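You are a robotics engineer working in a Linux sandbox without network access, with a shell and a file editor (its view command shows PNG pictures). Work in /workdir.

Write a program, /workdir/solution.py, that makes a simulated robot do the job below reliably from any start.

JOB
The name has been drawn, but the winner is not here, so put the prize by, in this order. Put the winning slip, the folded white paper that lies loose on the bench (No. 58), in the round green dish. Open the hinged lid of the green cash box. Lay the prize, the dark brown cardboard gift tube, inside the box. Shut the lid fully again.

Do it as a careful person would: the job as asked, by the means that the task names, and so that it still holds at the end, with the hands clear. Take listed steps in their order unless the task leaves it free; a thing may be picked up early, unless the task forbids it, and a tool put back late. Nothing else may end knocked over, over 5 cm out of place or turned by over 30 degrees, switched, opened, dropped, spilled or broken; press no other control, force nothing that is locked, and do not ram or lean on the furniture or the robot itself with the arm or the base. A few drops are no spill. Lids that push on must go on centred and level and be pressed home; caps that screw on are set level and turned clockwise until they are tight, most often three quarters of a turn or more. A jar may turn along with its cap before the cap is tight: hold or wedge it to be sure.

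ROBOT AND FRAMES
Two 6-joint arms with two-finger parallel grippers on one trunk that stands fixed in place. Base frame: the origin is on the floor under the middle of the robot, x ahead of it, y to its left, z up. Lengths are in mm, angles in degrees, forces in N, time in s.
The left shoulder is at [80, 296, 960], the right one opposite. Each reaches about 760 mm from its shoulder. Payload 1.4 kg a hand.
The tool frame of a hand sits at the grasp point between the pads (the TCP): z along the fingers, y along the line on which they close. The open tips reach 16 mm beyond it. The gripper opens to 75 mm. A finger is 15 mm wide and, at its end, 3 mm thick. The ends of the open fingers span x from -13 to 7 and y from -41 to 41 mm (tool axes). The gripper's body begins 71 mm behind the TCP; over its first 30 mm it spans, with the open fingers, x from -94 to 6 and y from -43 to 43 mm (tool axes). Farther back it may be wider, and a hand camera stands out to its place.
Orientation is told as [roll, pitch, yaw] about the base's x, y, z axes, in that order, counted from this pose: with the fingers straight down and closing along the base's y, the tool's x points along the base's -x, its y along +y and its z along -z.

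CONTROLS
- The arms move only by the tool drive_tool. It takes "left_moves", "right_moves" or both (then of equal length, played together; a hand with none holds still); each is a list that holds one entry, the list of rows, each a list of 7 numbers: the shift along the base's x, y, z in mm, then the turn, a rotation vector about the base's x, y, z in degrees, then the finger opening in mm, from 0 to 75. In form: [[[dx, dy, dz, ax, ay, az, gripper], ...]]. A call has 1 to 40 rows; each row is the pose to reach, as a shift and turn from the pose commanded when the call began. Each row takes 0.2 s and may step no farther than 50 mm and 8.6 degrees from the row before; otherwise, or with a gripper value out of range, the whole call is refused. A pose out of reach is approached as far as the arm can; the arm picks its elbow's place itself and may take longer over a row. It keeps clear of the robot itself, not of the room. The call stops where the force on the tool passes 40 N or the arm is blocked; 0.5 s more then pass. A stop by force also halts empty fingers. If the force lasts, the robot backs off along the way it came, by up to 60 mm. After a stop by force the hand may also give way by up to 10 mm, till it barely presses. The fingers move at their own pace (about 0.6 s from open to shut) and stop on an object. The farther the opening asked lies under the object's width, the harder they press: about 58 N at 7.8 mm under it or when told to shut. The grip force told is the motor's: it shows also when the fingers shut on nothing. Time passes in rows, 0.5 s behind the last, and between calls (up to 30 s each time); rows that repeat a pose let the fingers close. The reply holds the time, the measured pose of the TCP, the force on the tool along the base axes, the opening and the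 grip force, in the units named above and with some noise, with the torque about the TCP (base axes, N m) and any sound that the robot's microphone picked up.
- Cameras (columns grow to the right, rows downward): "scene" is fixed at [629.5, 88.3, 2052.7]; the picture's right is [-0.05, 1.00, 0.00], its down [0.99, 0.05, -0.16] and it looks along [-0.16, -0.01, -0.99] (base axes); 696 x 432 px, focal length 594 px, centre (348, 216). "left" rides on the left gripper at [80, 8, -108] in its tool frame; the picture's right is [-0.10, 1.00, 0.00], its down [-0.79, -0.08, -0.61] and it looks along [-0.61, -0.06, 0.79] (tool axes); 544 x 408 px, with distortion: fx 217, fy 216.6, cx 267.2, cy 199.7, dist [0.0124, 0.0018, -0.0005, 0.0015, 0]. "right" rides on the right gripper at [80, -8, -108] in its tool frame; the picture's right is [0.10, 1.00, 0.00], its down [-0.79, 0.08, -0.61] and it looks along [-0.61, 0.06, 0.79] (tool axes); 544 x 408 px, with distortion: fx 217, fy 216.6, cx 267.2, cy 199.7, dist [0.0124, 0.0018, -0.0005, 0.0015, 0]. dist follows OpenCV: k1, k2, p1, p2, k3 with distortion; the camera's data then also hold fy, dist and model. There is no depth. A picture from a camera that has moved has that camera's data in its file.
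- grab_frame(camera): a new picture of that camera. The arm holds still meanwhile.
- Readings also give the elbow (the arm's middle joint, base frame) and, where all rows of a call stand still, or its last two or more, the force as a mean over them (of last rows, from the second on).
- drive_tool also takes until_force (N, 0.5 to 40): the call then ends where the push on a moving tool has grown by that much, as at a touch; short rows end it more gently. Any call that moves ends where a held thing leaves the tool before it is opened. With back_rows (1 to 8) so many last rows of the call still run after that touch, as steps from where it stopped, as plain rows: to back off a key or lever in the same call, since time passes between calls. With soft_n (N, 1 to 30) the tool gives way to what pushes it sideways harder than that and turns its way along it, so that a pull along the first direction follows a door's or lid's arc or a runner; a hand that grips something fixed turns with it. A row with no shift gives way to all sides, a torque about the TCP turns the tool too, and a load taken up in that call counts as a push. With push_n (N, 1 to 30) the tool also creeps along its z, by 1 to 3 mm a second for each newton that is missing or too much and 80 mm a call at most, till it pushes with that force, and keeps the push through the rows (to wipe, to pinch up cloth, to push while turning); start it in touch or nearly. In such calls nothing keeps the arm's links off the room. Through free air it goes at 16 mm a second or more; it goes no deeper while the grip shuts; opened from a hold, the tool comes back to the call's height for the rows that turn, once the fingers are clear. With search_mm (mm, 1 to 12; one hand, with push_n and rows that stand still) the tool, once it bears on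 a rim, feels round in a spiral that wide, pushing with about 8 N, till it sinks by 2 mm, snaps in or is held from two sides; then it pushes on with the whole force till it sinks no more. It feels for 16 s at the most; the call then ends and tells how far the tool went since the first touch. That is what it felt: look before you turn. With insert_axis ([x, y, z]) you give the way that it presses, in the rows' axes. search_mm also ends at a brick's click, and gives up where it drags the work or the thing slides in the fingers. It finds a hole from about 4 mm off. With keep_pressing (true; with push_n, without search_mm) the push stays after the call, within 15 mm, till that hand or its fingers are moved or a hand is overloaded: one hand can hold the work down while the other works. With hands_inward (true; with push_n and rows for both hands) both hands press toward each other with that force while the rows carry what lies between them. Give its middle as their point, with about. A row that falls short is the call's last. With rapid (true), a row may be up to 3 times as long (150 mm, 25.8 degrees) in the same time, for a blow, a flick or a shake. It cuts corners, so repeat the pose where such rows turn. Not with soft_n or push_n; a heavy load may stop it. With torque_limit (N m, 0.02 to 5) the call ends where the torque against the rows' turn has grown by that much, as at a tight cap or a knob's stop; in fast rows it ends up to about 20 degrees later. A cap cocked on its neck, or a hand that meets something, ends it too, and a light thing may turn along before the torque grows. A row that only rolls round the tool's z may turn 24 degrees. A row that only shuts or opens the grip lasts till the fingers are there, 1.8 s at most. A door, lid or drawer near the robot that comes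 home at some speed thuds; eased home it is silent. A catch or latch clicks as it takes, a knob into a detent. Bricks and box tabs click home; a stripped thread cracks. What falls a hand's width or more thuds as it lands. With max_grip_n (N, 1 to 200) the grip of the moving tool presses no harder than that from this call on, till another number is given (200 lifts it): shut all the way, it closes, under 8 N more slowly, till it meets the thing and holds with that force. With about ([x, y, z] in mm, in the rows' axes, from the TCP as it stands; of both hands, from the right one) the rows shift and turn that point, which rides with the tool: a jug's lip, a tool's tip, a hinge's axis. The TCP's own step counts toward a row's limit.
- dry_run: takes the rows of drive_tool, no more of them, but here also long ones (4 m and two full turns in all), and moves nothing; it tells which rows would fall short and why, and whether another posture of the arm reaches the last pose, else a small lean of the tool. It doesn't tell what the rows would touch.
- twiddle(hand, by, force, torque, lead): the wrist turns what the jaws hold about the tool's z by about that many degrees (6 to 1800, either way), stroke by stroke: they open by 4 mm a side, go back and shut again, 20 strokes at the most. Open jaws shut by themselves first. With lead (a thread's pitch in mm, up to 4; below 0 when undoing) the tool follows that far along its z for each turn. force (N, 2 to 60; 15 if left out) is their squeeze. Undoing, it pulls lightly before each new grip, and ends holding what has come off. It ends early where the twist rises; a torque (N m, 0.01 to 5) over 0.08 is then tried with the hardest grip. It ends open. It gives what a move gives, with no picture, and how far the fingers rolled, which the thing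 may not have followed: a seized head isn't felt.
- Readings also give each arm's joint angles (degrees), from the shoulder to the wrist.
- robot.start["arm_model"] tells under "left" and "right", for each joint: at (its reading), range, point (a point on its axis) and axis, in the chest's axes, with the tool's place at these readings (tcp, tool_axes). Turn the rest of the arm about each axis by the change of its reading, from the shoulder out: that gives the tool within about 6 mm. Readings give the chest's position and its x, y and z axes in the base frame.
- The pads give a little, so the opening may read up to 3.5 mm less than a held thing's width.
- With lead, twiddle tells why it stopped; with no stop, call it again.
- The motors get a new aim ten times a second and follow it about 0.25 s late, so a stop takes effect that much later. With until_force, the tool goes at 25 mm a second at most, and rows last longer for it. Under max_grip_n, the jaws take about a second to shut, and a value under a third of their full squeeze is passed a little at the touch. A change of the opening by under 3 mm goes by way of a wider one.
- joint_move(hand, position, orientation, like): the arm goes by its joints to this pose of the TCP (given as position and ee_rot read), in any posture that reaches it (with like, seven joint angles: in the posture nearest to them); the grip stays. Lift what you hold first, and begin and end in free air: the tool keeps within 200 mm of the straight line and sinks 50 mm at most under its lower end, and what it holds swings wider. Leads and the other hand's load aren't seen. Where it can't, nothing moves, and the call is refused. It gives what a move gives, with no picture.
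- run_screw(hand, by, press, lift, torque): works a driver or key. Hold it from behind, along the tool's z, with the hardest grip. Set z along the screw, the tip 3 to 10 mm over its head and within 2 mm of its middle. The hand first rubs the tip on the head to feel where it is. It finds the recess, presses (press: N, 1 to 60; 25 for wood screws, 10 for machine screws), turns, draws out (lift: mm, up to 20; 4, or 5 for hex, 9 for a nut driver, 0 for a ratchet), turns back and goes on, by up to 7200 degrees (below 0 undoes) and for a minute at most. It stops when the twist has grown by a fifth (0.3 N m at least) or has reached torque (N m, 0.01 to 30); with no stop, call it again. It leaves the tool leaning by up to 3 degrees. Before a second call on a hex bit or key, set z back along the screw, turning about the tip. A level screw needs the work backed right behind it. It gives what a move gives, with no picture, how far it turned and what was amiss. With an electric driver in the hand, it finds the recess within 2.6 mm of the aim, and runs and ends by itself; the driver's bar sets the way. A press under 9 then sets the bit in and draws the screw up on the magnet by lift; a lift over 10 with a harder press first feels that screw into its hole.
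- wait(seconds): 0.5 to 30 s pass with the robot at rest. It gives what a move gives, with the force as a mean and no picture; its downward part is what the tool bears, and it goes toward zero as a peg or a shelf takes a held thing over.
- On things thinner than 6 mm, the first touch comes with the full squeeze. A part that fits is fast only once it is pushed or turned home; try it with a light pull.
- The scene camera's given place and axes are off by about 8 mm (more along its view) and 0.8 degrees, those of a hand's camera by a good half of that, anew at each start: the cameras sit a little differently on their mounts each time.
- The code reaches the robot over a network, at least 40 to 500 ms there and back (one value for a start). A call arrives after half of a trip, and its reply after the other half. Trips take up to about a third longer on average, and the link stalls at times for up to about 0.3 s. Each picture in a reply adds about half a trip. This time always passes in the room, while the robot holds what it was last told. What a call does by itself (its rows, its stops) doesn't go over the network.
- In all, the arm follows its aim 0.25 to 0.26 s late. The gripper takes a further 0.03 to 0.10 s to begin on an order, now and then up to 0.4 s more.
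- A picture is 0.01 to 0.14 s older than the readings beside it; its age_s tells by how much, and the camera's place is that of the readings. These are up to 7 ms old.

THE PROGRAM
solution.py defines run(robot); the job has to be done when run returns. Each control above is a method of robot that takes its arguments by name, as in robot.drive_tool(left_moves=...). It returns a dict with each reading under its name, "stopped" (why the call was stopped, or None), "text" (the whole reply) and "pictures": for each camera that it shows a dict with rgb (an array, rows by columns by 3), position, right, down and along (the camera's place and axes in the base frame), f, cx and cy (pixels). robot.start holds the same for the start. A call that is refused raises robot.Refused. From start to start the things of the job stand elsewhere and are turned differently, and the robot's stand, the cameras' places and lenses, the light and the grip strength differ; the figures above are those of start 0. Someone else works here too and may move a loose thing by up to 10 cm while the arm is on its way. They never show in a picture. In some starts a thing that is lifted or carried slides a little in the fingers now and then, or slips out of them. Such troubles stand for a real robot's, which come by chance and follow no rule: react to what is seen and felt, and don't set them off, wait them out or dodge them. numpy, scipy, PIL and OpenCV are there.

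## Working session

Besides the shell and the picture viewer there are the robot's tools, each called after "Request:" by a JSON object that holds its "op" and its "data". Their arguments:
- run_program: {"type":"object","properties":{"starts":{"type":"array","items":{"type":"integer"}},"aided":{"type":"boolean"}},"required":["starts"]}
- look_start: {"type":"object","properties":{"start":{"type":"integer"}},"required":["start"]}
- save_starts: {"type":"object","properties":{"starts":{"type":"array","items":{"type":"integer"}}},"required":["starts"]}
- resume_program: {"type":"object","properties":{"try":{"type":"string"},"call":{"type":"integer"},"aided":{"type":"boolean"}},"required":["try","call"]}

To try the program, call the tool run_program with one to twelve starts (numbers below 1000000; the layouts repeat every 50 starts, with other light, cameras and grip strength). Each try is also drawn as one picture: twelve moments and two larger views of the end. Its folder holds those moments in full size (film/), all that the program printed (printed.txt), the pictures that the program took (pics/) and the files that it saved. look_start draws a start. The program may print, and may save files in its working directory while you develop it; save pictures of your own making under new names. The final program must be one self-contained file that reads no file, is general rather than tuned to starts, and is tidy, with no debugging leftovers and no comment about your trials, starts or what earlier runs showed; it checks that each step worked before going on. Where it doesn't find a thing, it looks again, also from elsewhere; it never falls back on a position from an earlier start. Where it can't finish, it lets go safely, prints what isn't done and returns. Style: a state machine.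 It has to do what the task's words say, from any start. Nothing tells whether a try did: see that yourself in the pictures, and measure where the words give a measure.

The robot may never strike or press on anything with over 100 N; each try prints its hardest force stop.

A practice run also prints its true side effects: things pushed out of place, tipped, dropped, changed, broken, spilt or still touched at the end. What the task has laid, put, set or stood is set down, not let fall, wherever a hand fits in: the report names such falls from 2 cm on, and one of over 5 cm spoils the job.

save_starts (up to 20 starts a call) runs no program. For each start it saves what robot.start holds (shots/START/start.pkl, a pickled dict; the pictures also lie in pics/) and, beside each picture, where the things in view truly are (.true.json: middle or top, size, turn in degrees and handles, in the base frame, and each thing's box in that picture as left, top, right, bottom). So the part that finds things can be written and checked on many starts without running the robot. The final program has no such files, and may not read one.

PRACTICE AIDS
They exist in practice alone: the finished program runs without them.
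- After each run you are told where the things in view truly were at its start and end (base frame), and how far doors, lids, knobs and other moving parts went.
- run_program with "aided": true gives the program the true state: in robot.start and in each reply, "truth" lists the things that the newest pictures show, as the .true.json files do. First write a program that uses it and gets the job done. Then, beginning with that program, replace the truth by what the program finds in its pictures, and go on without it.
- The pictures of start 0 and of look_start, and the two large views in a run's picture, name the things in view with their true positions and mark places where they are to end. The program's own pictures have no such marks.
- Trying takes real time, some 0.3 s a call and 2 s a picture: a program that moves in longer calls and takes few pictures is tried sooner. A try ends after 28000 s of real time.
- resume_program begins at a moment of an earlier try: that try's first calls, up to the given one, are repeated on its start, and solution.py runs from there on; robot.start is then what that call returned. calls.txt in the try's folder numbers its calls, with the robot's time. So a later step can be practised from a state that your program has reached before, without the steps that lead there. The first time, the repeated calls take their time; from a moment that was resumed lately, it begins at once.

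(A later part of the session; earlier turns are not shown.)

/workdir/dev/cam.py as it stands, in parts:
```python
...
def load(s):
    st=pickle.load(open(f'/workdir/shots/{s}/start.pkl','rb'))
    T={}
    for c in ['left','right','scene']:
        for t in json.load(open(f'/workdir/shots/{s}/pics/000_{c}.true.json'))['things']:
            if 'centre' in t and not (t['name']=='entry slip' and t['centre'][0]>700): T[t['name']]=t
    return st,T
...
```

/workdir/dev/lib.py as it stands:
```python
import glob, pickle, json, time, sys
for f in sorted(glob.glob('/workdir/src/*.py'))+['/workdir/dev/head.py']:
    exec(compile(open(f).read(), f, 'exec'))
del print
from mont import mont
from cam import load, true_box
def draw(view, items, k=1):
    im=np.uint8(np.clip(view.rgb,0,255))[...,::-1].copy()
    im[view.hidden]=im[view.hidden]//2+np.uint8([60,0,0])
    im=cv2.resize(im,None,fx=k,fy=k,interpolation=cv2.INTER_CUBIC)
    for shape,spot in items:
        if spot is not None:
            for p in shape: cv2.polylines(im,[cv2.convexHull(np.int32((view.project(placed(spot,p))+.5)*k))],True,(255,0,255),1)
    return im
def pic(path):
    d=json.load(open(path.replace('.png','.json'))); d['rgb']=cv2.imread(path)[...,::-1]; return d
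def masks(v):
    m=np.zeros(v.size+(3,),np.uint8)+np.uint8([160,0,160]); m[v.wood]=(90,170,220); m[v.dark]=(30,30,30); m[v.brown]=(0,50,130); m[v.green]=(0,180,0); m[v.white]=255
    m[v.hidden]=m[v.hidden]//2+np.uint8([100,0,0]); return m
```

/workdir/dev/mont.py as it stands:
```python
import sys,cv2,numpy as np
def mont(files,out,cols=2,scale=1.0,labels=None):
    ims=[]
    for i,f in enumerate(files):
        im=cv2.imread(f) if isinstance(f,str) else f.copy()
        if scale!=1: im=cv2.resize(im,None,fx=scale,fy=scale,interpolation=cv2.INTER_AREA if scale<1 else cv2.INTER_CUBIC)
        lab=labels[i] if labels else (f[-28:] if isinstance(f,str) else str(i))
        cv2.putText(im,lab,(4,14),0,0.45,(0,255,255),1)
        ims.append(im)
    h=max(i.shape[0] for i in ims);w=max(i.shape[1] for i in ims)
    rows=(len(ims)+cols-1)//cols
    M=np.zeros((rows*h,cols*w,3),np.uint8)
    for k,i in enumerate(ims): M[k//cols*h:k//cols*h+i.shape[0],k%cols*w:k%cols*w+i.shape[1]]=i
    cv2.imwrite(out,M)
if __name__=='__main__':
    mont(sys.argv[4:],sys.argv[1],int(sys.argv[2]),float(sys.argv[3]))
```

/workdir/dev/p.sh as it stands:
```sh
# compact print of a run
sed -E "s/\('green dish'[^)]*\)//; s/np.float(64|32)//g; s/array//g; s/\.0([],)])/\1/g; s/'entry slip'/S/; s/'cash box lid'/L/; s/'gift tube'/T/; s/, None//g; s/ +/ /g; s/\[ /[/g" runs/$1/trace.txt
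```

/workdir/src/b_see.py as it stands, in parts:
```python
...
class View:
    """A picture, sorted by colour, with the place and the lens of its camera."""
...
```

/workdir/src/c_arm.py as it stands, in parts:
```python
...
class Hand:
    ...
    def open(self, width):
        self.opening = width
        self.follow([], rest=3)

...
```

Request:
{"op": "run_program", "data": {"starts": [16,17,39], "aided": true}}

```text
start 16: the program ran to its end; ended at 93 s after 34 calls; force stops 0; side effects: none; picture: runs/009_start16/film.png
truly, at the start (base frame, mm): entry slip middle [482.0, -80.0, 918.0], its own corners [[458.0, -85.0, 910.0], [470.0, -90.0, 939.0], [479.0, -65.0, 939.0], [467.0, -61.0, 910.0]], 61% lying open; green dish middle [576.0, -132.0, 922.0], turned -88.0 degrees; cash box lid middle [561.0, 260.0, 986.0], turned to -0.0 degrees (shut 0.0, open 105.0); gift tube middle [421.0, 204.0, 930.0], turned 96.0 degrees; cash box middle [559.0, 260.0, 936.0], turned 87.0 degrees; narrow sheath middle [555.0, -354.0, 919.0], turned -99.0 degrees; yellow note middle [646.0, -324.0, 919.0], its own corners [[611.0, -278.0, 910.0], [620.0, -377.0, 910.0], [681.0, -372.0, 910.0], [672.0, -272.0, 910.0]], 94% lying open; yellow note middle [500.0, 550.0, 910.0], its own corners [[454.0, 595.0, 910.0], [472.0, 492.0, 910.0], [547.0, 505.0, 910.0], [528.0, 608.0, 910.0]], 100% lying open; short sheath middle [703.0, -349.0, 918.0], turned 99.0 degrees; yellow note middle [696.0, -176.0, 910.0], its own corners [[668.0, -118.0, 910.0], [650.0, -221.0, 910.0], [724.0, -234.0, 910.0], [743.0, -131.0, 911.0]], 100% lying open; curved sheath middle [524.0, -630.0, 926.0], turned -79.0 degrees
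truly, at the end (base frame, mm): entry slip middle [521.0, -102.0, 926.0], its own corners [[546.0, -123.0, 914.0], [487.0, -96.0, 930.0], [501.0, -78.0, 920.0], [553.0, -98.0, 918.0]], 94% lying open; green dish middle [576.0, -132.0, 922.0], turned -88.0 degrees; cash box lid middle [561.0, 260.0, 986.0], turned to -0.0 degrees (shut 0.0, open 105.0); gift tube middle [421.0, 204.0, 930.0], turned 96.0 degrees; yellow note middle [500.0, 550.0, 910.0], its own corners [[454.0, 595.0, 910.0], [472.0, 492.0, 910.0], [547.0, 505.0, 910.0], [528.0, 608.0, 910.0]], 100% lying open; narrow sheath middle [555.0, -354.0, 919.0], turned -99.0 degrees; curved sheath middle [524.0, -630.0, 926.0], turned -79.0 degrees; yellow note middle [500.0, 700.0, 910.0], its own corners [[484.0, 761.0, 910.0], [446.0, 668.0, 910.0], [517.0, 639.0, 910.0], [554.0, 732.0, 910.0]], 100% lying open; cash box middle [559.0, 260.0, 936.0], turned 87.0 degrees
truly, parts that move: cash box lid turns from 0 (shut) to 105 (open) degrees: -0 at the start, -0 to -0 on the way, -0 at the end
Setback in pick: the slip is not in the hand
Setback in pick: the slip is not seen
Setback in plan_slip: no hand can carry the slip to the dish
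Setback in pick: the slip is not seen
Not done: the slip is not in the dish.
Not done: the tube is not in the box.
Not done: the lid has not been shut over the tube.

start 17: the program ran to its end; ended at 270 s after 99 calls; force stops 0; side effects: cash box was pushed out of place; picture: runs/009_start17/film.png
truly, at the start (base frame, mm): entry slip middle [432.0, 20.0, 918.0], its own corners [[408.0, 15.0, 910.0], [420.0, 10.0, 939.0], [429.0, 35.0, 939.0], [417.0, 39.0, 910.0]], 61% lying open; green dish middle [446.0, -81.0, 922.0], turned -95.0 degrees; cash box lid middle [670.0, 212.0, 986.0], turned to -0.0 degrees (shut 0.0, open 105.0); gift tube middle [491.0, 440.0, 930.0], turned -155.0 degrees; narrow sheath middle [505.0, -254.0, 919.0], turned -99.0 degrees; yellow note middle [596.0, -224.0, 919.0], its own corners [[561.0, -178.0, 910.0], [570.0, -277.0, 910.0], [631.0, -272.0, 910.0], [622.0, -172.0, 910.0]], 94% lying open; curved sheath middle [474.0, -530.0, 926.0], turned -79.0 degrees; short sheath middle [653.0, -249.0, 918.0], turned 99.0 degrees; cash box middle [668.0, 212.0, 936.0], turned 85.0 degrees; yellow note middle [646.0, -76.0, 910.0], its own corners [[618.0, -18.0, 910.0], [600.0, -121.0, 910.0], [674.0, -134.0, 910.0], [693.0, -31.0, 911.0]], 100% lying open; russet sheath middle [645.0, -484.0, 919.0], turned -90.0 degrees; yellow note middle [450.0, 650.0, 910.0], its own corners [[404.0, 695.0, 910.0], [422.0, 592.0, 910.0], [497.0, 605.0, 910.0], [478.0, 708.0, 910.0]], 100% lying open
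truly, at the end (base frame, mm): entry slip middle [444.0, -70.0, 923.0], its own corners [[423.0, -55.0, 914.0], [431.0, -72.0, 947.0], [454.0, -62.0, 946.0], [447.0, -45.0, 914.0]], 61% lying open; green dish middle [446.0, -81.0, 922.0], turned -95.0 degrees; cash box lid middle [543.0, 220.0, 986.0], turned to -0.0 degrees (shut 0.0, open 105.0); gift tube middle [491.0, 440.0, 930.0], turned -155.0 degrees; curved sheath middle [474.0, -530.0, 926.0], turned -79.0 degrees; yellow note middle [450.0, 650.0, 910.0], its own corners [[404.0, 695.0, 910.0], [422.0, 592.0, 910.0], [497.0, 605.0, 910.0], [478.0, 708.0, 910.0]], 100% lying open; narrow sheath middle [505.0, -254.0, 919.0], turned -99.0 degrees; cash box middle [541.0, 220.0, 936.0], turned 85.0 degrees
truly, parts that move: cash box lid turns from 0 (shut) to 105 (open) degrees: -0 at the start, -0 to -0 on the way, -0 at the end
Setback in slide_box: the fingers missed the lid
Setback in open_lid: the fingers missed the lid
Setback in open_lid: the left arm stopped short: stopped in row 33 (left hand): the held thing left the tool; the commanded pose is now the measured one
Setback in open_lid: the fingers missed the lid
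Not done: the tube is not in the box.
Not done: the lid has not been shut over the tube.

start 39: the program ran to its end; ended at 175 s after 73 calls; force stops 0; side effects: none; picture: runs/009_start39/film.png
truly, at the start (base frame, mm): entry slip middle [432.0, -130.0, 918.0], its own corners [[408.0, -135.0, 910.0], [420.0, -140.0, 939.0], [429.0, -115.0, 939.0], [417.0, -111.0, 910.0]], 61% lying open; green dish middle [399.0, -234.0, 922.0], turned -89.0 degrees; cash box lid middle [452.0, 45.0, 986.0], turned to -0.0 degrees (shut 0.0, open 105.0); gift tube middle [409.0, 290.0, 930.0], turned -41.0 degrees; narrow sheath middle [505.0, -404.0, 919.0], turned -99.0 degrees; yellow note middle [450.0, 500.0, 910.0], its own corners [[404.0, 545.0, 910.0], [422.0, 442.0, 910.0], [497.0, 455.0, 910.0], [478.0, 558.0, 910.0]], 100% lying open; yellow note middle [596.0, -374.0, 919.0], its own corners [[561.0, -328.0, 910.0], [570.0, -427.0, 910.0], [631.0, -422.0, 910.0], [622.0, -322.0, 910.0]], 94% lying open; yellow note middle [450.0, 650.0, 910.0], its own corners [[434.0, 711.0, 910.0], [396.0, 618.0, 910.0], [467.0, 589.0, 910.0], [504.0, 682.0, 910.0]], 100% lying open; short sheath middle [653.0, -399.0, 918.0], turned 99.0 degrees; curved sheath middle [474.0, -680.0, 926.0], turned -79.0 degrees; yellow note middle [646.0, -226.0, 910.0], its own corners [[618.0, -168.0, 910.0], [600.0, -271.0, 910.0], [674.0, -284.0, 910.0], [693.0, -181.0, 911.0]], 100% lying open; russet sheath middle [645.0, -634.0, 919.0], turned -90.0 degrees; neatsfoot oil bottle middle [445.0, 859.0, 1033.0], turned -85.0 degrees
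truly, at the end (base frame, mm): entry slip middle [402.0, -223.0, 923.0], its own corners [[402.0, -197.0, 914.0], [392.0, -214.0, 947.0], [414.0, -227.0, 947.0], [424.0, -210.0, 914.0]], 62% lying open; green dish middle [399.0, -234.0, 922.0], turned -89.0 degrees; cash box lid middle [452.0, 47.0, 986.0], turned to -0.0 degrees (shut 0.0, open 105.0); yellow note middle [450.0, 500.0, 910.0], its own corners [[404.0, 545.0, 910.0], [422.0, 442.0, 910.0], [497.0, 455.0, 910.0], [478.0, 558.0, 910.0]], 100% lying open; narrow sheath middle [505.0, -404.0, 919.0], turned -99.0 degrees; yellow note middle [450.0, 650.0, 910.0], its own corners [[434.0, 711.0, 910.0], [396.0, 618.0, 910.0], [467.0, 589.0, 910.0], [504.0, 682.0, 910.0]], 100% lying open; curved sheath middle [474.0, -680.0, 926.0], turned -79.0 degrees; yellow note middle [596.0, -374.0, 919.0], its own corners [[561.0, -328.0, 910.0], [570.0, -427.0, 910.0], [631.0, -422.0, 910.0], [622.0, -322.0, 910.0]], 94% lying open
truly, parts that move: cash box lid turns from 0 (shut) to 105 (open) degrees: -0 at the start, -0 to 105 on the way, -0 at the end
Setback in lay: the slip is not seen
Done: the slip is in the dish and the tube is shut in the box.
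```

```bash
cd /workdir && sh dev/p.sh 009_start16 | cut -c1-220 | head -90
```

```text
STATE get_ready
 1 l t 2.5 rows 5 aim [300. 246. 1025.] err [0.2 -0.9 -3.1] [-0. 0.7 -0. ] F [3. 0. 2.] open 75.2 0.1 slack 9 
 2 l t 4.1 rows 5 aim [335. 200. 1068.] err [-1. 1.2 -1. ] [0.2 -0.1 0.6] F [-2. 2. -3.] open 75.2 0.0 slack 10 
 3 grab left (S, [482, -80, 918]) (L, -0, [473, 264, 964]) (T, [421, 204, 930], 96)
 match [-6.6 6.2 -2.4 1.2 0.2 1.2] agreement 0.95 5330
 4 l t 7.7 rows 13 aim [172. 447. 1042.] err [1. 0.9 2.5] [0.5 0.1 -0.1] F [4. 1. 3.] open 75.2 0.1 slack 10 
 5 r t 9.2 rows 5 aim [306. -298. 1025.] err [0.4 0.3 -2.8] [0.1 0.7 -0.2] F [4. -0. 2.] open 75.1 0.0 slack 9 
 6 r t 10.8 rows 5 aim [335. -200. 1068.] err [-1.6 0.4 0.2] [0.2 0.3 0. ] F [-3. -3. -5.] open 75.1 0.0 slack 10 
 7 grab right (S, [482, -80, 918]) (L, -0, [473, 264, 964]) (T, [421, 204, 930], 96)
 match [-5.5 4.5 -0.7 0.5 0. 1.2] agreement 0.96 7188
 8 r t 14.3 rows 13 aim [173. -436. 1043.] err [-0.4 -0.3 1.4] [-0. -0.1 -0.2] F [2. -0. 1.] open 75.1 0.0 slack 10 
STATE survey
 9 grab scene (S, [482, -80, 918]) (L, -0, [473, 264, 964]) (T, [421, 204, 930], 96)
 lid fits {0.0: (([553.1, 266.6, -2.4]), (5674.5))} 0.97
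 tab evidence 0.7308138830983386
 rated [(0.93, [571, -126, -37])]
 rated [(1.34, [412, 213, 99]), (0.84, [757, 580, 171])]
 rated [(0.95, [464, -71, -13]), (0.39, [780, -625, 98]), (0.35, [636, -93, -180])]
 spots {'box': ([553.4, 266.9, -2. ]), 'dish': ([570.8, -126.2, -37. ]), 'tube': ([411.8, 213.3, 98.9]), 'slip': ([463.9, -71.5, -13.4])} 0.0
STATE plan_slip
 plan ['right', (0, 0)] [32.9 0. 0. 0. 0. 0.5 0. 0. -0. -34.7 -0.4 0. ] 13.5 14.6
STATE pick
 route right [19.6 29.5] ((0.13194379673661108), (19.618621000205536)) [-2.3 -0.4 -0.8 -7.9 -3.1 6. ]
 10 r t 23.8 rows 26 aim [463. -75. 1001.] err [0.8 -2. 6.4] [-0.1 -1.1 -0.4] F [-2. 0. 1.] open 44.0 0.0 slack 15 
 11 grab right (S, [482, -80, 918]) (L, -0, [473, 264, 964]) (T, [421, 204, 930], 96)
 match [-3.8 4.5 -0.5 0.7 -0.3 0.8] agreement 0.96 9332
 rated [(0.73, [484, -78, 161])]
 seen [484.4 -77.9 160.8] planned [463.9 -71.5 -13.4]
 12 r t 25.9 rows 5 aim [483. -82. 973.] err [-1.9 1.4 5.9] [0.4 -0.4 0.6] F [-3. -0. 1.] open 44.0 0.2 slack 21 
 off [-1.9 1.4 5.9 0.4 -0.4 0.6]
 13 r t 27.4 rows 5 aim [485. -83. 937.] err [-1.4 1.8 7.6] [0.6 -0.6 0.4] F [0. 1. 2.] open 44.0 0.0 slack 29 
 off [0.5 0.3 1.6 0.2 -0.2 -0.2]
 14 r t 28.6 rows 3 aim [485. -84. 924.] err [-1.4 1.6 7.7] [0.5 -0.5 0.3] F [1. 1. 2.] open 44.0 0.0 slack 31 
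 off [-0. -0.2 0.1 -0.1 0.1 -0. ]
 15 r t 31.6 rows 4 aim [485. -84. 924.] err [1.7 0.3 8. ] [0.5 -0.9 0.1] F [-1. 0. 1.] open 1.7 32.8 slack 32 
 16 r t 33.7 rows 8 aim [483. -82. 1001.] err [-0.7 -1.3 3.9] [0. -0.6 -0.1] F [-5. -3. -3.] open 1.7 32.8 slack 15 
 17 grab right (S, [483, -79, 1000]) (L, -0, [473, 264, 964]) (T, [421, 204, 930], 96)
 match [-4. 4.2 -0.7 0.6 -0.3 0.9] agreement 0.93 9130
 hold 0.021237641889417794 0.0
Setback in pick: the slip is not in the hand
STATE recover
 18 r t 36.6 rows 3 aim [483. -82. 1001.] err [-0.4 -1.8 4.2] [-0. -0.7 -0.2] F [1. 1. 1.] open 49.8 0.0 slack 15 
STATE survey
 route right [29.7 20. ] ((0.05440420871882311), (20.00000000000003)) [2.6 -1.9 -2.9 -7.3 3.3 0.1]
 19 r t 42.2 rows 23 aim [174. -437. 1043.] err [2.1 0.2 2.1] [-0. -0.1 0.4] F [2. -1. 3.] open 49.8 0.2 slack 10 
 20 grab scene (S, [521, -102, 926]) (L, -0, [473, 264, 964]) (T, [421, 204, 930], 96)
 lid fits {0.0: (([553.5, 266.3, -2.6]), (5670)), 105.0: (([566.2, 271.7, -0.9]), (4704))} 0.97
 rated [(0.88, [571, -127, 45])]
 rated [(1.34, [412, 215, 100])]
 rated [(0.6, [514, -98, -11]), (0.39, [781, -634, 96]), (0.38, [637, -91, -178])]
 spots {'box': ([553.4, 266.9, -2.1]), 'dish': ([571.3, -126.7, 45.2]), 'tube': ([411.9, 214.7, 99.7]), 'slip': ([514. , -97.8, -10.7])} 0.0
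STATE plan_slip
 plan ['right', (0, 180)] [40.4 0. 0. 0. 0. 0.7 0. 0. -0. 33.9 -0.3 0. ] 12.5 13.3
STATE pick
 route right [19.6 18.8] ((0.03513569752851662), (18.81263446288102)) [0.5 2.6 -3.7 -11.2 -1.8 4.1]
 21 r t 52.1 rows 29 aim [513. -103. 1000.] err [0.3 -2.8 2.3] [-0.2 -0.5 -0.5] F [-7. -1. -3.] open 43.3 0.1 slack 10 
 22 grab right (S, [521, -102, 926]) (L, -0, [473, 264, 964]) (T, [421, 204, 930], 96)
 match [-3.7 4.3 -0.1 0.7 -0.5 0.6] agreement 0.94 9853
 rated [(0.74, [382, -134, 91]), (0.6, [523, -75, -46])]
 seen [382.5 -133.7 90.8] planned [514. -97.8 -10.7]
STATE plan_slip
 plan ['right', (180, 180)] [33.4 0. 0. 0. 0. 0.1 0. 0. -0. 58.3 -1.4 0. ] 13.4 15.0
STATE pick
 route right [20.2 46.3] ((0), (20.209063680641435)) [-1.6 0.6 -1. 0.2 0.5 -0.5]
 23 r t 59.6 rows 16 aim [378. -134. 1001.] err [0.6 0.4 -2.8] [-0. 0.5 0.5] F [4. 2. 1.] open 43.3 0.1 slack 33 
 24 grab right (S, [521, -102, 926]) (L, -0, [473, 264, 964]) (T, [421, 204, 930], 96)
 match [-5.9 4.2 -1.8 0.1 0.6 1.2] agreement 0.97 8630
 rated [(-0.9, [327, -214, 17]), (-1.02, [339, -180, -74]), (-1.07, [328, -9, 25])]
Setback in pick: the slip is not seen
STATE recover
 25 r t 62.1 rows 3 aim [376. -134. 999.] err [0.8 0.1 -3. ] [-0. 0.6 0.5] F [0. 0. 1.] open 49.5 0.1 slack 33 
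STATE survey
 route right [65.1 20. ] ((0.010127696024738968), (20.00000000000003)) [-0.6 -1.2 -1.5 -0.9 -1.8 -2.5]
 26 r t 66.2 rows 15 aim [172. -437. 1042.] err [2.2 -1.7 2.5] [-0.4 0. 0.1] F [-0. 0. -1.] open 49.5 0.0 slack 10 
 27 grab scene (S, [521, -102, 926]) (L, -0, [473, 264, 964]) (T, [421, 204, 930], 96)
 lid fits {0.0: (([553.1, 266.4, -2.4]), (5670.5)), 105.0: (([564.4, 273.6, 0.3]), (4707.5))} 0.97
 rated [(0.88, [572, -126, -134])]
 rated [(1.34, [412, 215, 99])]
 rated [(0.58, [537, -103, 160]), (0.48, [769, -636, 22]), (0.38, [638, -94, 180])]
 spots {'box': ([553.5, 266.9, -2. ]), 'dish': ([571.7, -125.9, -133.8]), 'tube': ([411.5, 214.8, 99.3]), 'slip': ([537. , -103.5, 159.8])} 0.0
STATE plan_slip
 plan ['right', (180, 0)] [31.3 0. 0. 0. 0. -1.5 0. -0. -0. 56.7 1.8 0. ] -3.0 -2.5
 plan ['right', (180, 0)] [31.9 0. 0. 0. 0. -2.1 0. 0. -0. 53.7 -1.6 0. ] -3.0 -2.5
 plan ['right', (180, 180)] [31.1 0. 0. 0. 0. -2.3 0. -0. -0. -89.4 -5.7 0. ] -3.1 -2.4
 plan ['right', (180, 180)] [31.7 0. 0. 0. 0. -1.9 0. 0. 0. -87.4 -5.3 0. ] -3.1 -2.5
 plan ['right', (0, 180)] [-23.2 0. 0. 0. 0. -8.8 0. -0. 0. 14.9 -3.4 0. ] -22.9 -20.8
 plan ['right', (0, 180)] [-27. 0. 0. 0. 0. -2.6 0. 0. -0. 10.2 -3.9 0. ] -23.0 -21.6
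 plan ['right', (0, 0)] [-31.6 0. 0. 0. 0. 4.9 0. -0. 0. -61.8 0.7 0. ] -23.0 -21.3
 plan ['left', (180, 180)] [-55. 0. 0. 0. 0. -13. 0. 0.1 0. 39. 4.3 0. ] -80.9 -76.7
 plan ['left', (0, 0)] [55. 0. 0. 0. 0. 13. 0. 0. 0. 39. -3. 0.] -85.5 -82.2
```

```bash
cd /workdir && cat dev/t13.py; python dev/t13.py 009_start16/011 009_start16/017 009_start16/022; sh dev/p.sh 009_start39 | cut -c1-200 | grep -E "STATE|hold|rated|seen|grab r|Setb" | head -40
```

```text
from lib import *
L=[];N=[]
for f in sys.argv[1:]:
    r,n=f.split('/'); p=glob.glob(f'runs/{r}/pics/{n}*.png')[0]; v=View(pic(p)); L+=[cv2.imread(p),masks(v)]; N+=[f,'']
mont(L,'dev/m1.png',4,0.62,N)
STATE get_ready
 6 grab right (S, [432, -130, 918]) (L, -0, [473, 131, 964]) (T, [409, 290, 930], -41)
STATE survey
 rated [(0.95, [391, -245, -25])]
 rated [(1.46, [406, 272, 141]), (1.05, [723, 498, 176])]
 rated [(0.97, [435, -147, 160]), (0.03, [435, 257, 128])]
STATE plan_slip
STATE pick
 10 grab right (S, [432, -130, 918]) (L, -0, [473, 131, 964]) (T, [409, 290, 930], -41)
 rated [(0.78, [435, -147, 161]), (0.65, [439, -199, -126])]
 seen [435.4 -146.9 160.6] planned [435.5 -146.5 339.7]
 16 grab right (S, [431, -131, 994]) (L, -0, [473, 131, 964]) (T, [409, 290, 930], -41)
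 hold 0.2904876580373269 0.0012040939193257074
STATE lay
 18 grab right (S, [401, -227, 1001]) (L, -0, [473, 131, 964]) (T, [409, 290, 930], -41)
 hold 0.3447129909365559 0.0
 rated [(0.89, [392, -246, -136])]
 25 grab right (S, [402, -223, 923]) (L, -0, [473, 131, 964]) (T, [409, 290, 930], -41)
 rated [(0.24, [393, -242, 58]), (-0.33, [320, -284, 94])]
Setback in lay: the slip is not seen
STATE recover
STATE survey
 rated [(0.94, [391, -246, 20])]
 rated [(1.46, [406, 273, 143]), (1.03, [721, 499, -5])]
 rated [(0.83, [392, -243, 59]), (0.13, [422, -240, 158]), (-0.11, [385, 292, -11])]
STATE plan_tube
STATE open_lid
STATE survey
 rated [(0.94, [392, -245, -179])]
STATE plan_tube
STATE pick
 rated [(1.54, [422, 264, -42])]
 seen [421.9 263.8 -41.6] planned [406.2 273.2 322.6]
 hold 0.013211009174311927 0.9460550458715596
STATE lay
 hold 0.014364640883977901 0.8721915285451197
 rated [(1.65, [434, 41, 156])]
STATE survey
 rated [(0.94, [391, -247, -106])]
STATE shut_lidTraceback (most recent call last):
  File "/workdir/dev/t13.py", line 4, in <module>
    r,n=f.split('/'); p=glob.glob(f'runs/{r}/pics/{n}*.png')[0]; v=View(pic(p)); L+=[cv2.imread(p),masks(v)]; N+=[f,'']
                        ~~~~~~~~~~~~~~~~~~~~~~~~~~~~~~~~~~~~^^^
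IndexError: list index out of range
```

View /workdir/dev/m1.png

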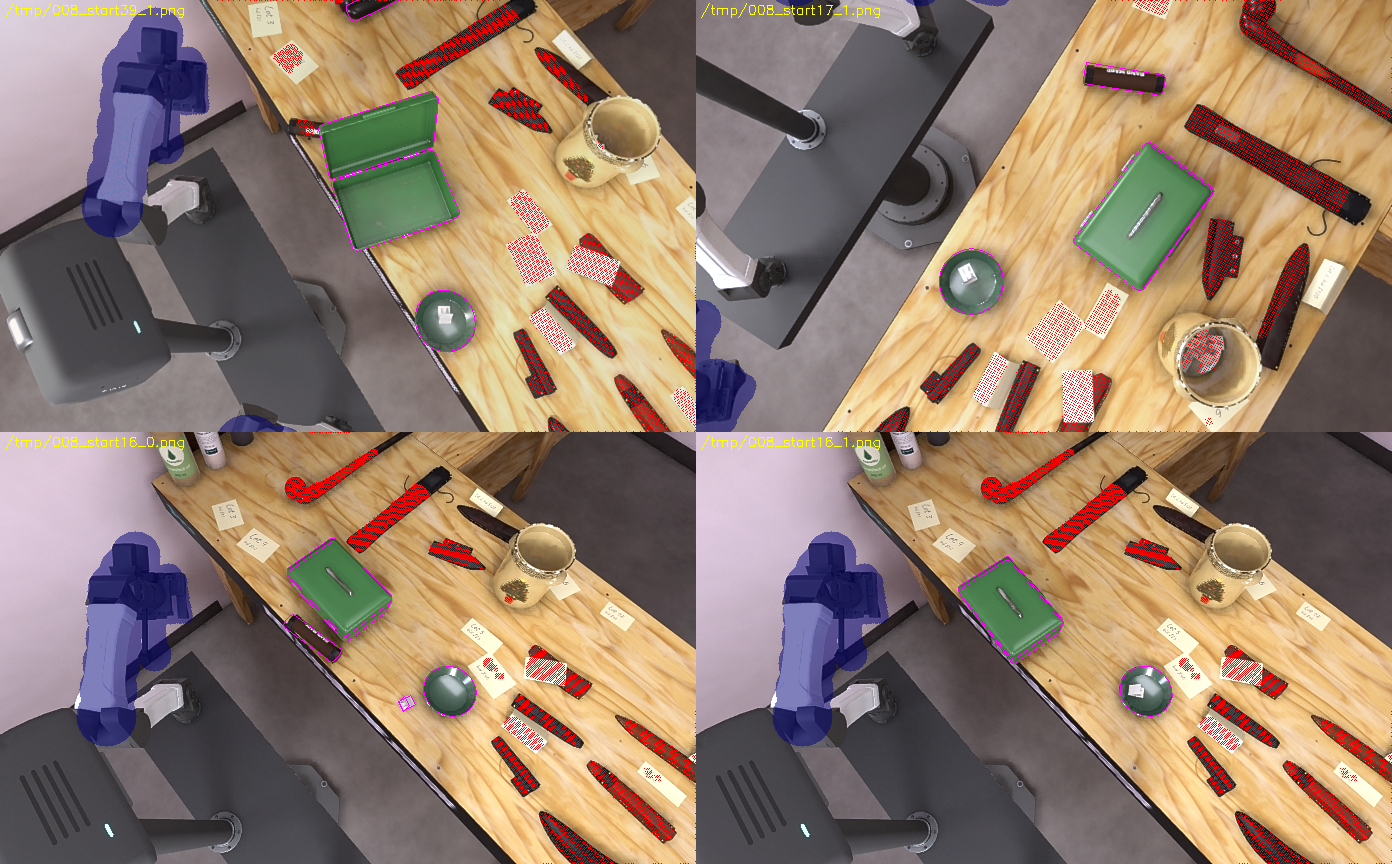

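```bash
cd /workdir && ls runs/009_start16/pics | grep png | tr '\n' ' '; head -14 runs/009_start16/calls.txt | cut -c1-120; cat > dev/t13.py <<'EOF'
from lib import *
import functools
@functools.lru_cache(None)
def log(r): return pickle.load(open(glob.glob(f'/workdir/runs/{r}/log.pkl')[0],'rb'))
def entry(f):
    r,n=f.split('/'); return next(e for e in log(r) if e[0] in('left','right','scene') and e[2]['n']==int(n))
if __name__=='__main__':
    L=[];N=[]
    for f in sys.argv[1:]:
        e=entry(f); p=e[1]['pictures'][e[0]]; v=View(p); L+=[p['rgb'][...,::-1].copy(),masks(v)]; N+=[f,'']
    mont(L,'dev/m1.png',4 if len(L)>6 else 2,0.62 if len(L)>6 else 1,N)
EOF
python dev/t13.py 009_start16/11 009_start16/17 009_start16/22 009_start39/25
```

```text
000_left.png 000_right.png 000_scene.png 003_left.png 008_right.png 011_scene.png 014_right.png 021_right.png 026_scene.png 029_right.png 032_right.png 036_scene.png 037_scene.png 040_right.png 043_right.png 1 2.5 s drive_tool
2 4.1 s drive_tool
3 4.2 s grab_frame
4 7.7 s drive_tool
5 9.2 s drive_tool
6 10.8 s drive_tool
7 10.8 s grab_frame
8 14.3 s drive_tool
9 14.4 s grab_frame
10 23.8 s drive_tool
11 23.8 s grab_frame
12 25.9 s drive_tool
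13 27.4 s drive_tool
14 28.6 s drive_tool
```

View /workdir/dev/m1.png

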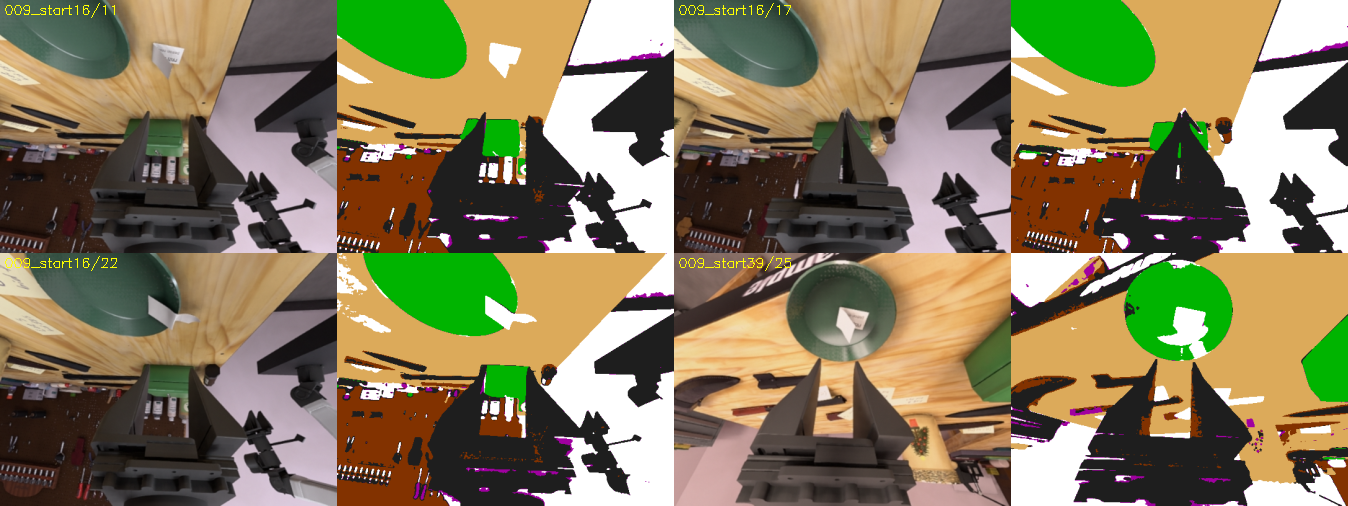

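```bash
cd /workdir && sh dev/p.sh 009_start17 | cut -c1-190 | awk '/STATE plan_tube/{f=1} f' | grep -vE "rated|lid fits|route| off" | awk '/ plan /{n++; if(n>1) next} !/ plan /{n=0} 1' | head -100
```

```text
STATE plan_tube
 plan ['left', (0, 0)] [55. -47.7 0. 0. 0. 3.8 0. 14.2 49.1 -59.4 16.5 0.5] -18.6 -10.5
STATE slide_box
 plan ['left', -90] [-0.5 17.2 35.7 0.1] 4.1 13.5
 29 l t 77.9 rows 25 aim [627. 228. 1042.] err [-0.9 2.4 4.2] [-0.1 -0.4 0.8] F [-7. 1. -4.] open 36.0 0.0 slack 11 
 30 grab left (S, [444, -70, 923]) (L, -0, [582, 219, 964]) (T, [491, 440, 930], -155)
 match [-9.8 11.7 -2.2 1.6 -0.5 -0.2] agreement 0.92 10222
 31 grab scene (S, [444, -70, 923]) (L, -0, [582, 219, 964]) (T, [491, 440, 930], -155)
 box again [658.8 224. -5.3] [658. 224.1 -5. ]
 32 l t 80.2 rows 4 aim [638. 227. 1026.] err [-2.8 0.3 4.3] [-0.1 -0.2 0.4] F [1. -1. 1.] open 36.0 0.1 slack 8 
 33 l t 81.7 rows 4 aim [651. 226. 1007.] err [-2. -0. 9.] [-0.1 -0.7 0.1] F [-6. 0. -1.] open 36.0 0.0 slack 4 
 34 l t 82.9 rows 3 aim [655. 226. 996.] err [-2. 0.2 19.9] [-0.1 -1.9 -0. ] F [-3. 0. 3.] open 36.0 0.1 slack 4 
 35 l t 84.6 rows 4 aim [655. 226. 996.] err [-7.4 0.2 15.5] [-0.1 -0.3 0.2] F [-10. 1. 1.] open 0.1 40.0 slack 4 
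Setback in slide_box: the fingers missed the lid
STATE recover
 36 l t 87.0 rows 3 aim [655. 226. 996.] err [-2.6 -0.8 24.9] [-0.1 -2.3 -0.2] F [3. 1. 0.] open 50.2 0.0 slack 3 
 37 l t 88.9 rows 6 aim [627. 228. 1042.] err [2.5 0.4 -9. ] [0.2 0.8 -0.3] F [4. -1. 1.] open 50.5 0.1 slack 8 
STATE survey
 38 l t 95.1 rows 25 aim [168. 453. 1042.] err [3.4 1.5 2. ] [0.6 -0.6 -0.5] F [2. 0. 2.] open 50.5 0.0 slack 11 
 39 grab scene (S, [444, -70, 923]) (L, -0, [583, 219, 964]) (T, [491, 440, 930], -155)
 spots {'box': ([658.5, 224. , -5. ]), 'dish': ([438.2, -67.7, -75.9]), 'tube': ([482.3, 449.5, 24.4]), 'slip': ([439.3, -60.7, 114.8])} 0.0
STATE plan_tube
 plan ['left', (0, 0)] [38.6 -5.6 0. 0. 0. 3.6 0. -26.9 13.8 -4.5 0.9 -0.2] -19.8 -17.2
STATE slide_box
 plan ['left', -90] [-0.1 16.8 36.2 0. ] 3.7 13.2
 40 l t 116.0 rows 25 aim [627. 228. 1041.] err [1.2 4.5 4.7] [-0.1 -0.4 0.4] F [-2. 0. 0.] open 36.1 0.1 slack 9 
 41 grab left (S, [444, -70, 923]) (L, -0, [583, 219, 964]) (T, [491, 440, 930], -155)
 match [-9.7 11.5 -2.6 1.5 -0.4 -0.1] agreement 0.91 9952
 42 grab scene (S, [444, -70, 923]) (L, -0, [583, 219, 964]) (T, [491, 440, 930], -155)
 box again [659.5 224. -5.3] [658.5 224. -5. ]
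 43 l t 118.1 rows 3 aim [639. 227. 1025.] err [-2.2 4. 7.5] [-0.2 -0.5 0.4] F [-5. 2. -2.] open 36.1 0.2 slack 10 
 44 l t 119.5 rows 4 aim [651. 222. 1004.] err [-3.2 2.5 11.7] [-0.3 -0.6 0.3] F [-9. 0. -1.] open 36.1 0.0 slack 7 
 45 l t 120.7 rows 3 aim [657. 224. 993.] err [-1.7 1.2 22.1] [-0.5 -1.7 0.3] F [-8. 2. 1.] open 36.1 0.0 slack 4 
 46 l t 122.4 rows 4 aim [657. 224. 993.] err [-5.1 1.6 13.9] [-0.2 -0.3 0.3] F [1. 1. 5.] open 7.2 52.0 slack 6 
 47 l t 124.6 rows 8 aim [597. 226. 1005.] err [18.8 1.1 3.1] [0.2 -3.7 -0.6] F [11. 0. 0.] open 7.2 52.0 slack 27 
 48 l t 126.2 rows 5 aim [561. 225. 1002.] err [22.4 2.8 6.1] [0.5 -4.8 -0.5] F [10. 0. -0.] open 7.3 51.6 slack 28 
 49 l t 127.3 rows 2 aim [584. 228. 1008.] err [1.2 0.6 -0.3] [0.1 -0.1 0. ] F [-5. 1. -3.] open 7.3 51.6 slack 28 
 50 l t 129.1 rows 3 aim [584. 228. 1008.] err [9.6 0.5 8.2] [-0.1 -2.9 -0.2] F [-0. 1. 0.] open 35.9 0.2 slack 28 
 51 l t 131.0 rows 6 aim [547. 228. 1041.] err [4. 1.9 -1.9] [0.4 -0.5 -0.1] F [4. -0. 2.] open 36.0 0.1 slack 28 
STATE survey
 52 l t 136.4 rows 24 aim [169. 452. 1042.] err [3.2 0.7 2.4] [0.3 -0.6 -0.9] F [1. -0. 2.] open 36.0 0.0 slack 10 
 53 grab scene (S, [444, -70, 923]) (L, -0, [518, 222, 964]) (T, [491, 440, 930], -155)
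 spots {'box': ([593.7, 228.2, -4.1]), 'dish': ([439.1, -64.9, 67.7]), 'tube': ([484.1, 450.1, -155.5]), 'slip': ([439.3, -60.7, 114.8])} 0.0
STATE plan_tube
 plan ['left', (180, 0)] [24.3 -6.6 0. 0. 0. -1.4 0. -12.1 9. -76.4 18.5 -2.1] 0.8 4.2
STATE slide_box
 plan ['left', -90] [0.1 30.4 26.1 0. ] 7.7 14.0
 54 l t 153.5 rows 29 aim [571. 234. 1046.] err [-0.8 -0.1 4.7] [0.1 -0.4 0.1] F [-12. -2. -6.] open 36.0 0.1 slack 7 
 55 grab left (S, [444, -70, 923]) (L, -0, [518, 222, 964]) (T, [491, 440, 930], -155)
 match [-9.7 8.9 -2.7 1.5 -0.6 -0.6] agreement 0.83 7159
 56 grab scene (S, [444, -70, 923]) (L, -0, [518, 222, 964]) (T, [491, 440, 930], -155)
 box again [594.2 228.2 -4.3] [593.7 228.2 -4.1]
 57 l t 155.7 rows 4 aim [579. 233. 1028.] err [-1.3 0. 7.3] [0.1 -0.7 -0.1] F [0. -0. 2.] open 36.0 0.0 slack 10 
 58 l t 157.1 rows 4 aim [588. 232. 1005.] err [-1.4 -1.5 9.3] [0.2 -0.9 -0.4] F [5. 0. 6.] open 36.0 0.0 slack 13 
 59 l t 158.2 rows 2 aim [592. 234. 996.] err [-3.5 -1.6 18.1] [-0.1 -1.2 -0.1] F [0. -1. 6.] open 36.0 0.4 slack 14 
 60 l t 159.8 rows 4 aim [592. 234. 996.] err [-3.3 -1.3 12.6] [-0.2 -0.8 -0.1] F [-2. 0. 2.] open 7.5 52.1 slack 15 
 61 l t 161.4 rows 5 aim [562. 232. 1005.] err [23.5 -1.4 3.4] [-0.4 -4.9 -0.5] F [11. 0. 1.] open 7.3 51.8 slack 24 
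 62 l t 162.9 rows 4 aim [538. 234. 1002.] err [27.8 -0.9 6.2] [-0. -6.9 -1.1] F [4. -0. -2.] open 7.6 51.8 slack 23 
 63 l t 163.9 rows 2 aim [566. 233. 1008.] err [2.3 0.8 0.5] [0. -0.6 -0. ] F [-3. -0. -1.] open 7.6 52.1 slack 23 
 64 l t 165.3 rows 3 aim [566. 233. 1008.] err [10.5 -0.6 7.3] [-0.1 -3. -0.3] F [-1. 1. 0.] open 36.3 0.1 slack 23 
 65 l t 167.2 rows 6 aim [531. 234. 1046.] err [0.9 0.8 -6.2] [0.2 0.6 -0.1] F [2. 0. -1.] open 36.3 0.1 slack 15 
STATE survey
 66 l t 174.1 rows 29 aim [169. 450. 1041.] err [2.1 1.2 -0.6] [-0.1 -0.4 -0.1] F [1. 0. -0.] open 36.3 0.1 slack 11 
 67 grab scene (S, [444, -70, 923]) (L, -0, [499, 224, 964]) (T, [491, 440, 930], -155)
 spots {'box': ([574.8, 230.5, -4. ]), 'dish': ([436. , -64.3, -4.2]), 'tube': ([481.6, 451.5, -157.6]), 'slip': ([439.3, -60.7, 114.8])} 0.0
STATE plan_tube
 plan ['left', (180, 0)] [24. 3.6 0. 0. 0. 0.4 0. -8.5 -19.3 -77.1 18.6 -3.8] 7.2 11.6
STATE open_lid
 plan ['left', 'ByHandle', 90] [0.1 30.7 29.4 -22.1] 9.9 14.2
 68 l t 188.9 rows 33 aim [548. 229. 1044.] err [-0.4 -0.7 3.1] [-0.3 -0.5 -0.2] F [3. -0. 2.] open 36.3 0.0 slack 7 
 69 grab left (S, [444, -70, 923]) (L, -0, [499, 224, 964]) (T, [491, 440, 930], -155)
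 match [-10.3 12.3 -1.6 1.2 0.6 -0.8] agreement 0.98 7557
 70 grab scene (S, [444, -70, 923]) (L, -0, [499, 224, 964]) (T, [491, 440, 930], -155)
 box again [575.5 230.6 -4.1] [574.8 230.5 -4. ]
 71 l t 191.2 rows 4 aim [558. 228. 1027.] err [-1.2 0.7 3.7] [-0.2 0.1 -0.1] F [0. 0. 2.] open 36.3 0.0 slack 10 
 72 l t 192.7 rows 4 aim [568. 227. 1009.] err [-1.9 -0.5 7.1] [-0.5 -0.2 -0.2] F [0. 0. 3.] open 36.3 0.0 slack 9 
 73 l t 193.9 rows 3 aim [572. 228. 998.] err [-4. -0.3 16.8] [0. -1.3 -0.2] F [0. -1. 6.] open 36.3 0.1 slack 10 
 74 l t 195.5 rows 4 aim [572. 228. 998.] err [-3.6 0.4 14.9] [0.4 -1.1 -0.3] F [0. -1. 5.] open 0.0 36.2 slack 10 
Setback in open_lid: the fingers missed the lid
STATE recover
 75 l t 197.6 rows 3 aim [572. 228. 998.] err [3.8 -1.2 21.6] [-0. -3.6 -0.2] F [2. -1. 0.] open 49.2 0.1 slack 10 
 76 l t 199.4 rows 6 aim [548. 229. 1044.] err [1.4 1.8 -9.1] [0.8 1.1 0.3] F [1. 1. -2.] open 49.7 0.0 slack 9 
STATE survey
 77 l t 206.0 rows 27 aim [168. 453. 1043.] err [1.1 2.3 3.5] [0.4 -0.3 0.3] F [-0. 1. 2.] open 49.7 0.1 slack 10 
 78 grab scene (S, [444, -70, 923]) (L, -0, [500, 224, 964]) (T, [491, 440, 930], -155)
 spots {'box': ([575.9, 230.4, -4. ]), 'dish': ([440.1, -66.7, 13.7]), 'tube': ([484.5, 450. , 24.6]), 'slip': ([439.3, -60.7, 114.8])} 0.0
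STATE plan_tube
 plan ['left', (0, 180)] [18.8 -0.1 0. 0. 0. -1.6 0. -5.6 11.1 90. 19.7 -2.6] 8.5 11.5
STATE open_lid
 plan ['left', 'ByHandle', 90] [-0.5 30.4 28.6 -22.7] 9.9 14.0
 79 l t 220.0 rows 29 aim [550. 228. 1045.] err [-1.3 0. 1.6] [-0.3 -0.3 -0.5] F [-1. 1. 0.] open 35.6 0.0 slack 8 
 80 grab left (S, [444, -70, 923]) (L, -0, [500, 224, 964]) (T, [491, 440, 930], -155)
 match [-10.4 11.7 -1.6 1.2 0.6 -0.9] agreement 0.98 7440
 81 grab scene (S, [444, -70, 923]) (L, -0, [500, 224, 964]) (T, [491, 440, 930], -155)
 box again [576.5 230.5 -4. ] [575.9 230.4 -4. ]
 82 l t 222.3 rows 4 aim [560. 227. 1027.] err [-1.7 -1.5 7. ] [-0.3 -0.7 -0.4] F [4. -2. 3.] open 35.6 0.1 slack 10 
 83 l t 223.8 rows 4 aim [569. 228. 1005.] err [-3.2 -2.7 9.4] [-0.5 -0.8 -0.5] F [-6. 2. -2.] open 35.6 0.3 slack 10 
 84 l t 225.0 rows 3 aim [575. 229. 996.] err [-5.8 -3.5 18.5] [-0.7 -1.3 -0.7] F [-3. -0. 4.] open 35.6 0.0 slack 10 
 85 l t 226.6 rows 4 aim [575. 229. 996.] err [-5.2 -3. 12.8] [-0.1 -0.7 -0.6] F [-2. -2. 4.] open 7.4 52.4 slack 10 
 86 l t 233.7 rows 37 aim [427. 237. 1039.] err [23.5 -2.9 10.6] [0.2 7.9 -0.3] F [-2. 2. -1.] open 0.1 40.5 slack 13 stopped in row 33 (left hand): the held thing left the tool; the command
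```

```bash
cd /workdir && cat > dev/t17.py <<'EOF'
from t13 import *
L=[];N=[]
for f in sys.argv[2:]:
    e=entry(f); p=e[1]['pictures'][e[0]]; x0,y0,x1,y1=map(int,sys.argv[1].split(','))
    k=640/(x1-x0); L+=[cv2.resize(p['rgb'][y0:y1,x0:x1,::-1],None,fx=k,fy=k,interpolation=cv2.INTER_CUBIC)]; N+=[f]
mont(L,'dev/m1.png',2,1,N)
EOF
sh dev/p.sh 009_start39 | cut -c1-190 | awk '/STATE open_lid/{f=1} f' | grep -vE "rated|lid fits|route| off" | awk '/ plan /{n++; if(n>1) next} !/ plan /{n=0} 1' | head -16;  sh dev/p.sh 009_start39 | cut -c1-190 | awk '/STATE shut_lid/{f=1} f' | grep -vE "rated|lid fits|route| off" | awk '/ plan /{n++; if(n>1) next} !/ plan /{n=0} 1' | head -40; python dev/t17.py 130,60,410,270 009_start17/69 009_start17/30 009_start39/30 009_start16/11
```

```text
STATE open_lid
 plan ['left', 'ByHandle', 90] [0. 46.4 0.1 -9.5] 12.9 14.2
 29 l t 71.7 rows 19 aim [445. 33. 1050.] err [-4. 2.3 -0.7] [0.1 0.6 -0.4] F [-0. 2. 1.] open 36.1 0.1 slack 40 
 30 grab left (S, [402, -223, 923]) (L, -0, [473, 131, 964]) (T, [409, 290, 930], -41)
 match [-2.5 -16.2 -2.5 0.5 -0.7 0.1] agreement 0.96 6034
 31 grab scene (S, [402, -223, 923]) (L, -0, [473, 131, 964]) (T, [409, 290, 930], -41)
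 box again [450.3 30.8 255.8] [450.9 31.8 255.4]
 32 l t 73.8 rows 4 aim [445. 33. 1030.] err [-2.1 0.2 5.5] [-0.4 0. -0.1] F [0. 1. 2.] open 36.1 0.1 slack 45 
 33 l t 75.3 rows 4 aim [447. 33. 1007.] err [-1.3 -1. 6. ] [-0.8 -0.1 -0.2] F [0. -0. 2.] open 36.1 0.0 slack 50 
 34 l t 76.3 rows 2 aim [447. 34. 999.] err [1.1 -3. 7.4] [-1.3 -0.7 -0.2] F [0. -1. 3.] open 36.1 0.1 slack 52 
 35 l t 78.1 rows 4 aim [447. 34. 999.] err [0.9 -1.9 7.1] [-0.9 -0.7 -0.2] F [-2. 2. 0.] open 7.6 55.3 slack 52 
 36 l t 86.2 rows 37 aim [483. 176. 1038.] err [-1.2 -2.5 1.1] [0.5 -0.2 -0.4] F [1. -2. 2.] open 7.6 54.8 slack 11 
 37 l t 87.6 rows 3 aim [483. 176. 1038.] err [0.4 0.9 1.4] [0.3 0.1 0.3] F [0. 0. 1.] open 35.4 0.0 slack 11 
 38 l t 89.2 rows 5 aim [494. 220. 1033.] err [-1.4 -2.6 0.9] [0.1 0.1 0.3] F [-2. -2. 2.] open 35.4 0.0 slack 8 
STATE survey
 39 l t 94.2 rows 22 aim [176. 425. 1042.] err [2. -1.1 -3.4] [-0.5 -0.2 0.2] F [2. 1. -2.] open 35.4 0.0 slack 11 
STATE shut_lid
 plan ['left', 'ByHandle', 90] [0.3 46.1 -0. -10. ] 12.9 14.6
 61 l t 147.8 rows 22 aim [493. 222. 1034.] err [1. 0.7 3.6] [0.1 -0.3 0.5] F [-2. -1. 2.] open 35.8 0.1 slack 8 
 62 grab left (S, [402, -223, 923]) (L, 105, [473, 132, 964]) (T, [438, 57, 934], -22)
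 match [1.3 -18. -0.3 -0.3 0. -0.3] agreement 0.86 4619
 63 grab scene (S, [402, -223, 923]) (L, 105, [473, 132, 964]) (T, [438, 57, 934], -22)
 box again [449.3 33.9 255.3] [449.3 33.6 255.3]
 64 l t 149.7 rows 3 aim [488. 202. 1035.] err [1.1 1.9 -3. ] [-0.1 0.1 -0.2] F [4. 3. -2.] open 35.8 0.0 slack 10 
 65 l t 151.0 rows 3 aim [482. 184. 1040.] err [1.2 1.4 -3. ] [-0.3 0.2 -0.4] F [3. 2. -1.] open 35.8 0.0 slack 12 
 66 l t 152.0 rows 2 aim [480. 177. 1041.] err [3.1 5. -3.7] [-0.3 0.4 0.6] F [3. 3. -2.] open 35.8 0.0 slack 13 
 67 l t 153.6 rows 4 aim [480. 177. 1041.] err [2.4 3.3 -4.4] [-0.1 0.6 0.5] F [3. 1. -0.] open 7.6 55.0 slack 14 
 68 l t 161.7 rows 37 aim [444. 35. 1005.] err [2. -1.5 5.4] [-1.9 -0.8 0. ] F [-2. 3. -1.] open 7.6 55.0 slack 53 ['heard: click']
 69 l t 163.5 rows 3 aim [444. 35. 1005.] err [2.3 -1.2 5.6] [-2. -0.8 0.1] F [-1. 1. -0.] open 35.6 0.1 slack 53 
 70 l t 164.7 rows 3 aim [444. 33. 1000.] err [1.7 -1.4 8.5] [-1.3 -1.3 0.2] F [-4. 4. -1.] open 35.6 0.0 slack 52 
 71 l t 166.3 rows 5 aim [443. 31. 1045.] err [0.1 0.5 0.5] [-0.3 -0.1 0.1] F [-4. 4. -3.] open 35.6 0.0 slack 41 
STATE survey
 72 l t 174.5 rows 35 aim [180. 423. 1044.] err [3.7 1.7 1.5] [0.3 -0.6 -0.2] F [2. 1. 1.] open 35.6 0.0 slack 11 
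 73 grab scene (S, [402, -223, 923]) (L, -0, [473, 133, 964])
 spots {'box': ([450.6, 33.9, 255.3]), 'dish': ([390.9, -246.9, 109.6]), 'slip': ([392.1, -242.6, 58.6]), 'tube': ([434.4, 41.4, 155.9])} 0.0
Done: the slip is in the dish and the tube is shut in the box.
cpu 30.633494788
```

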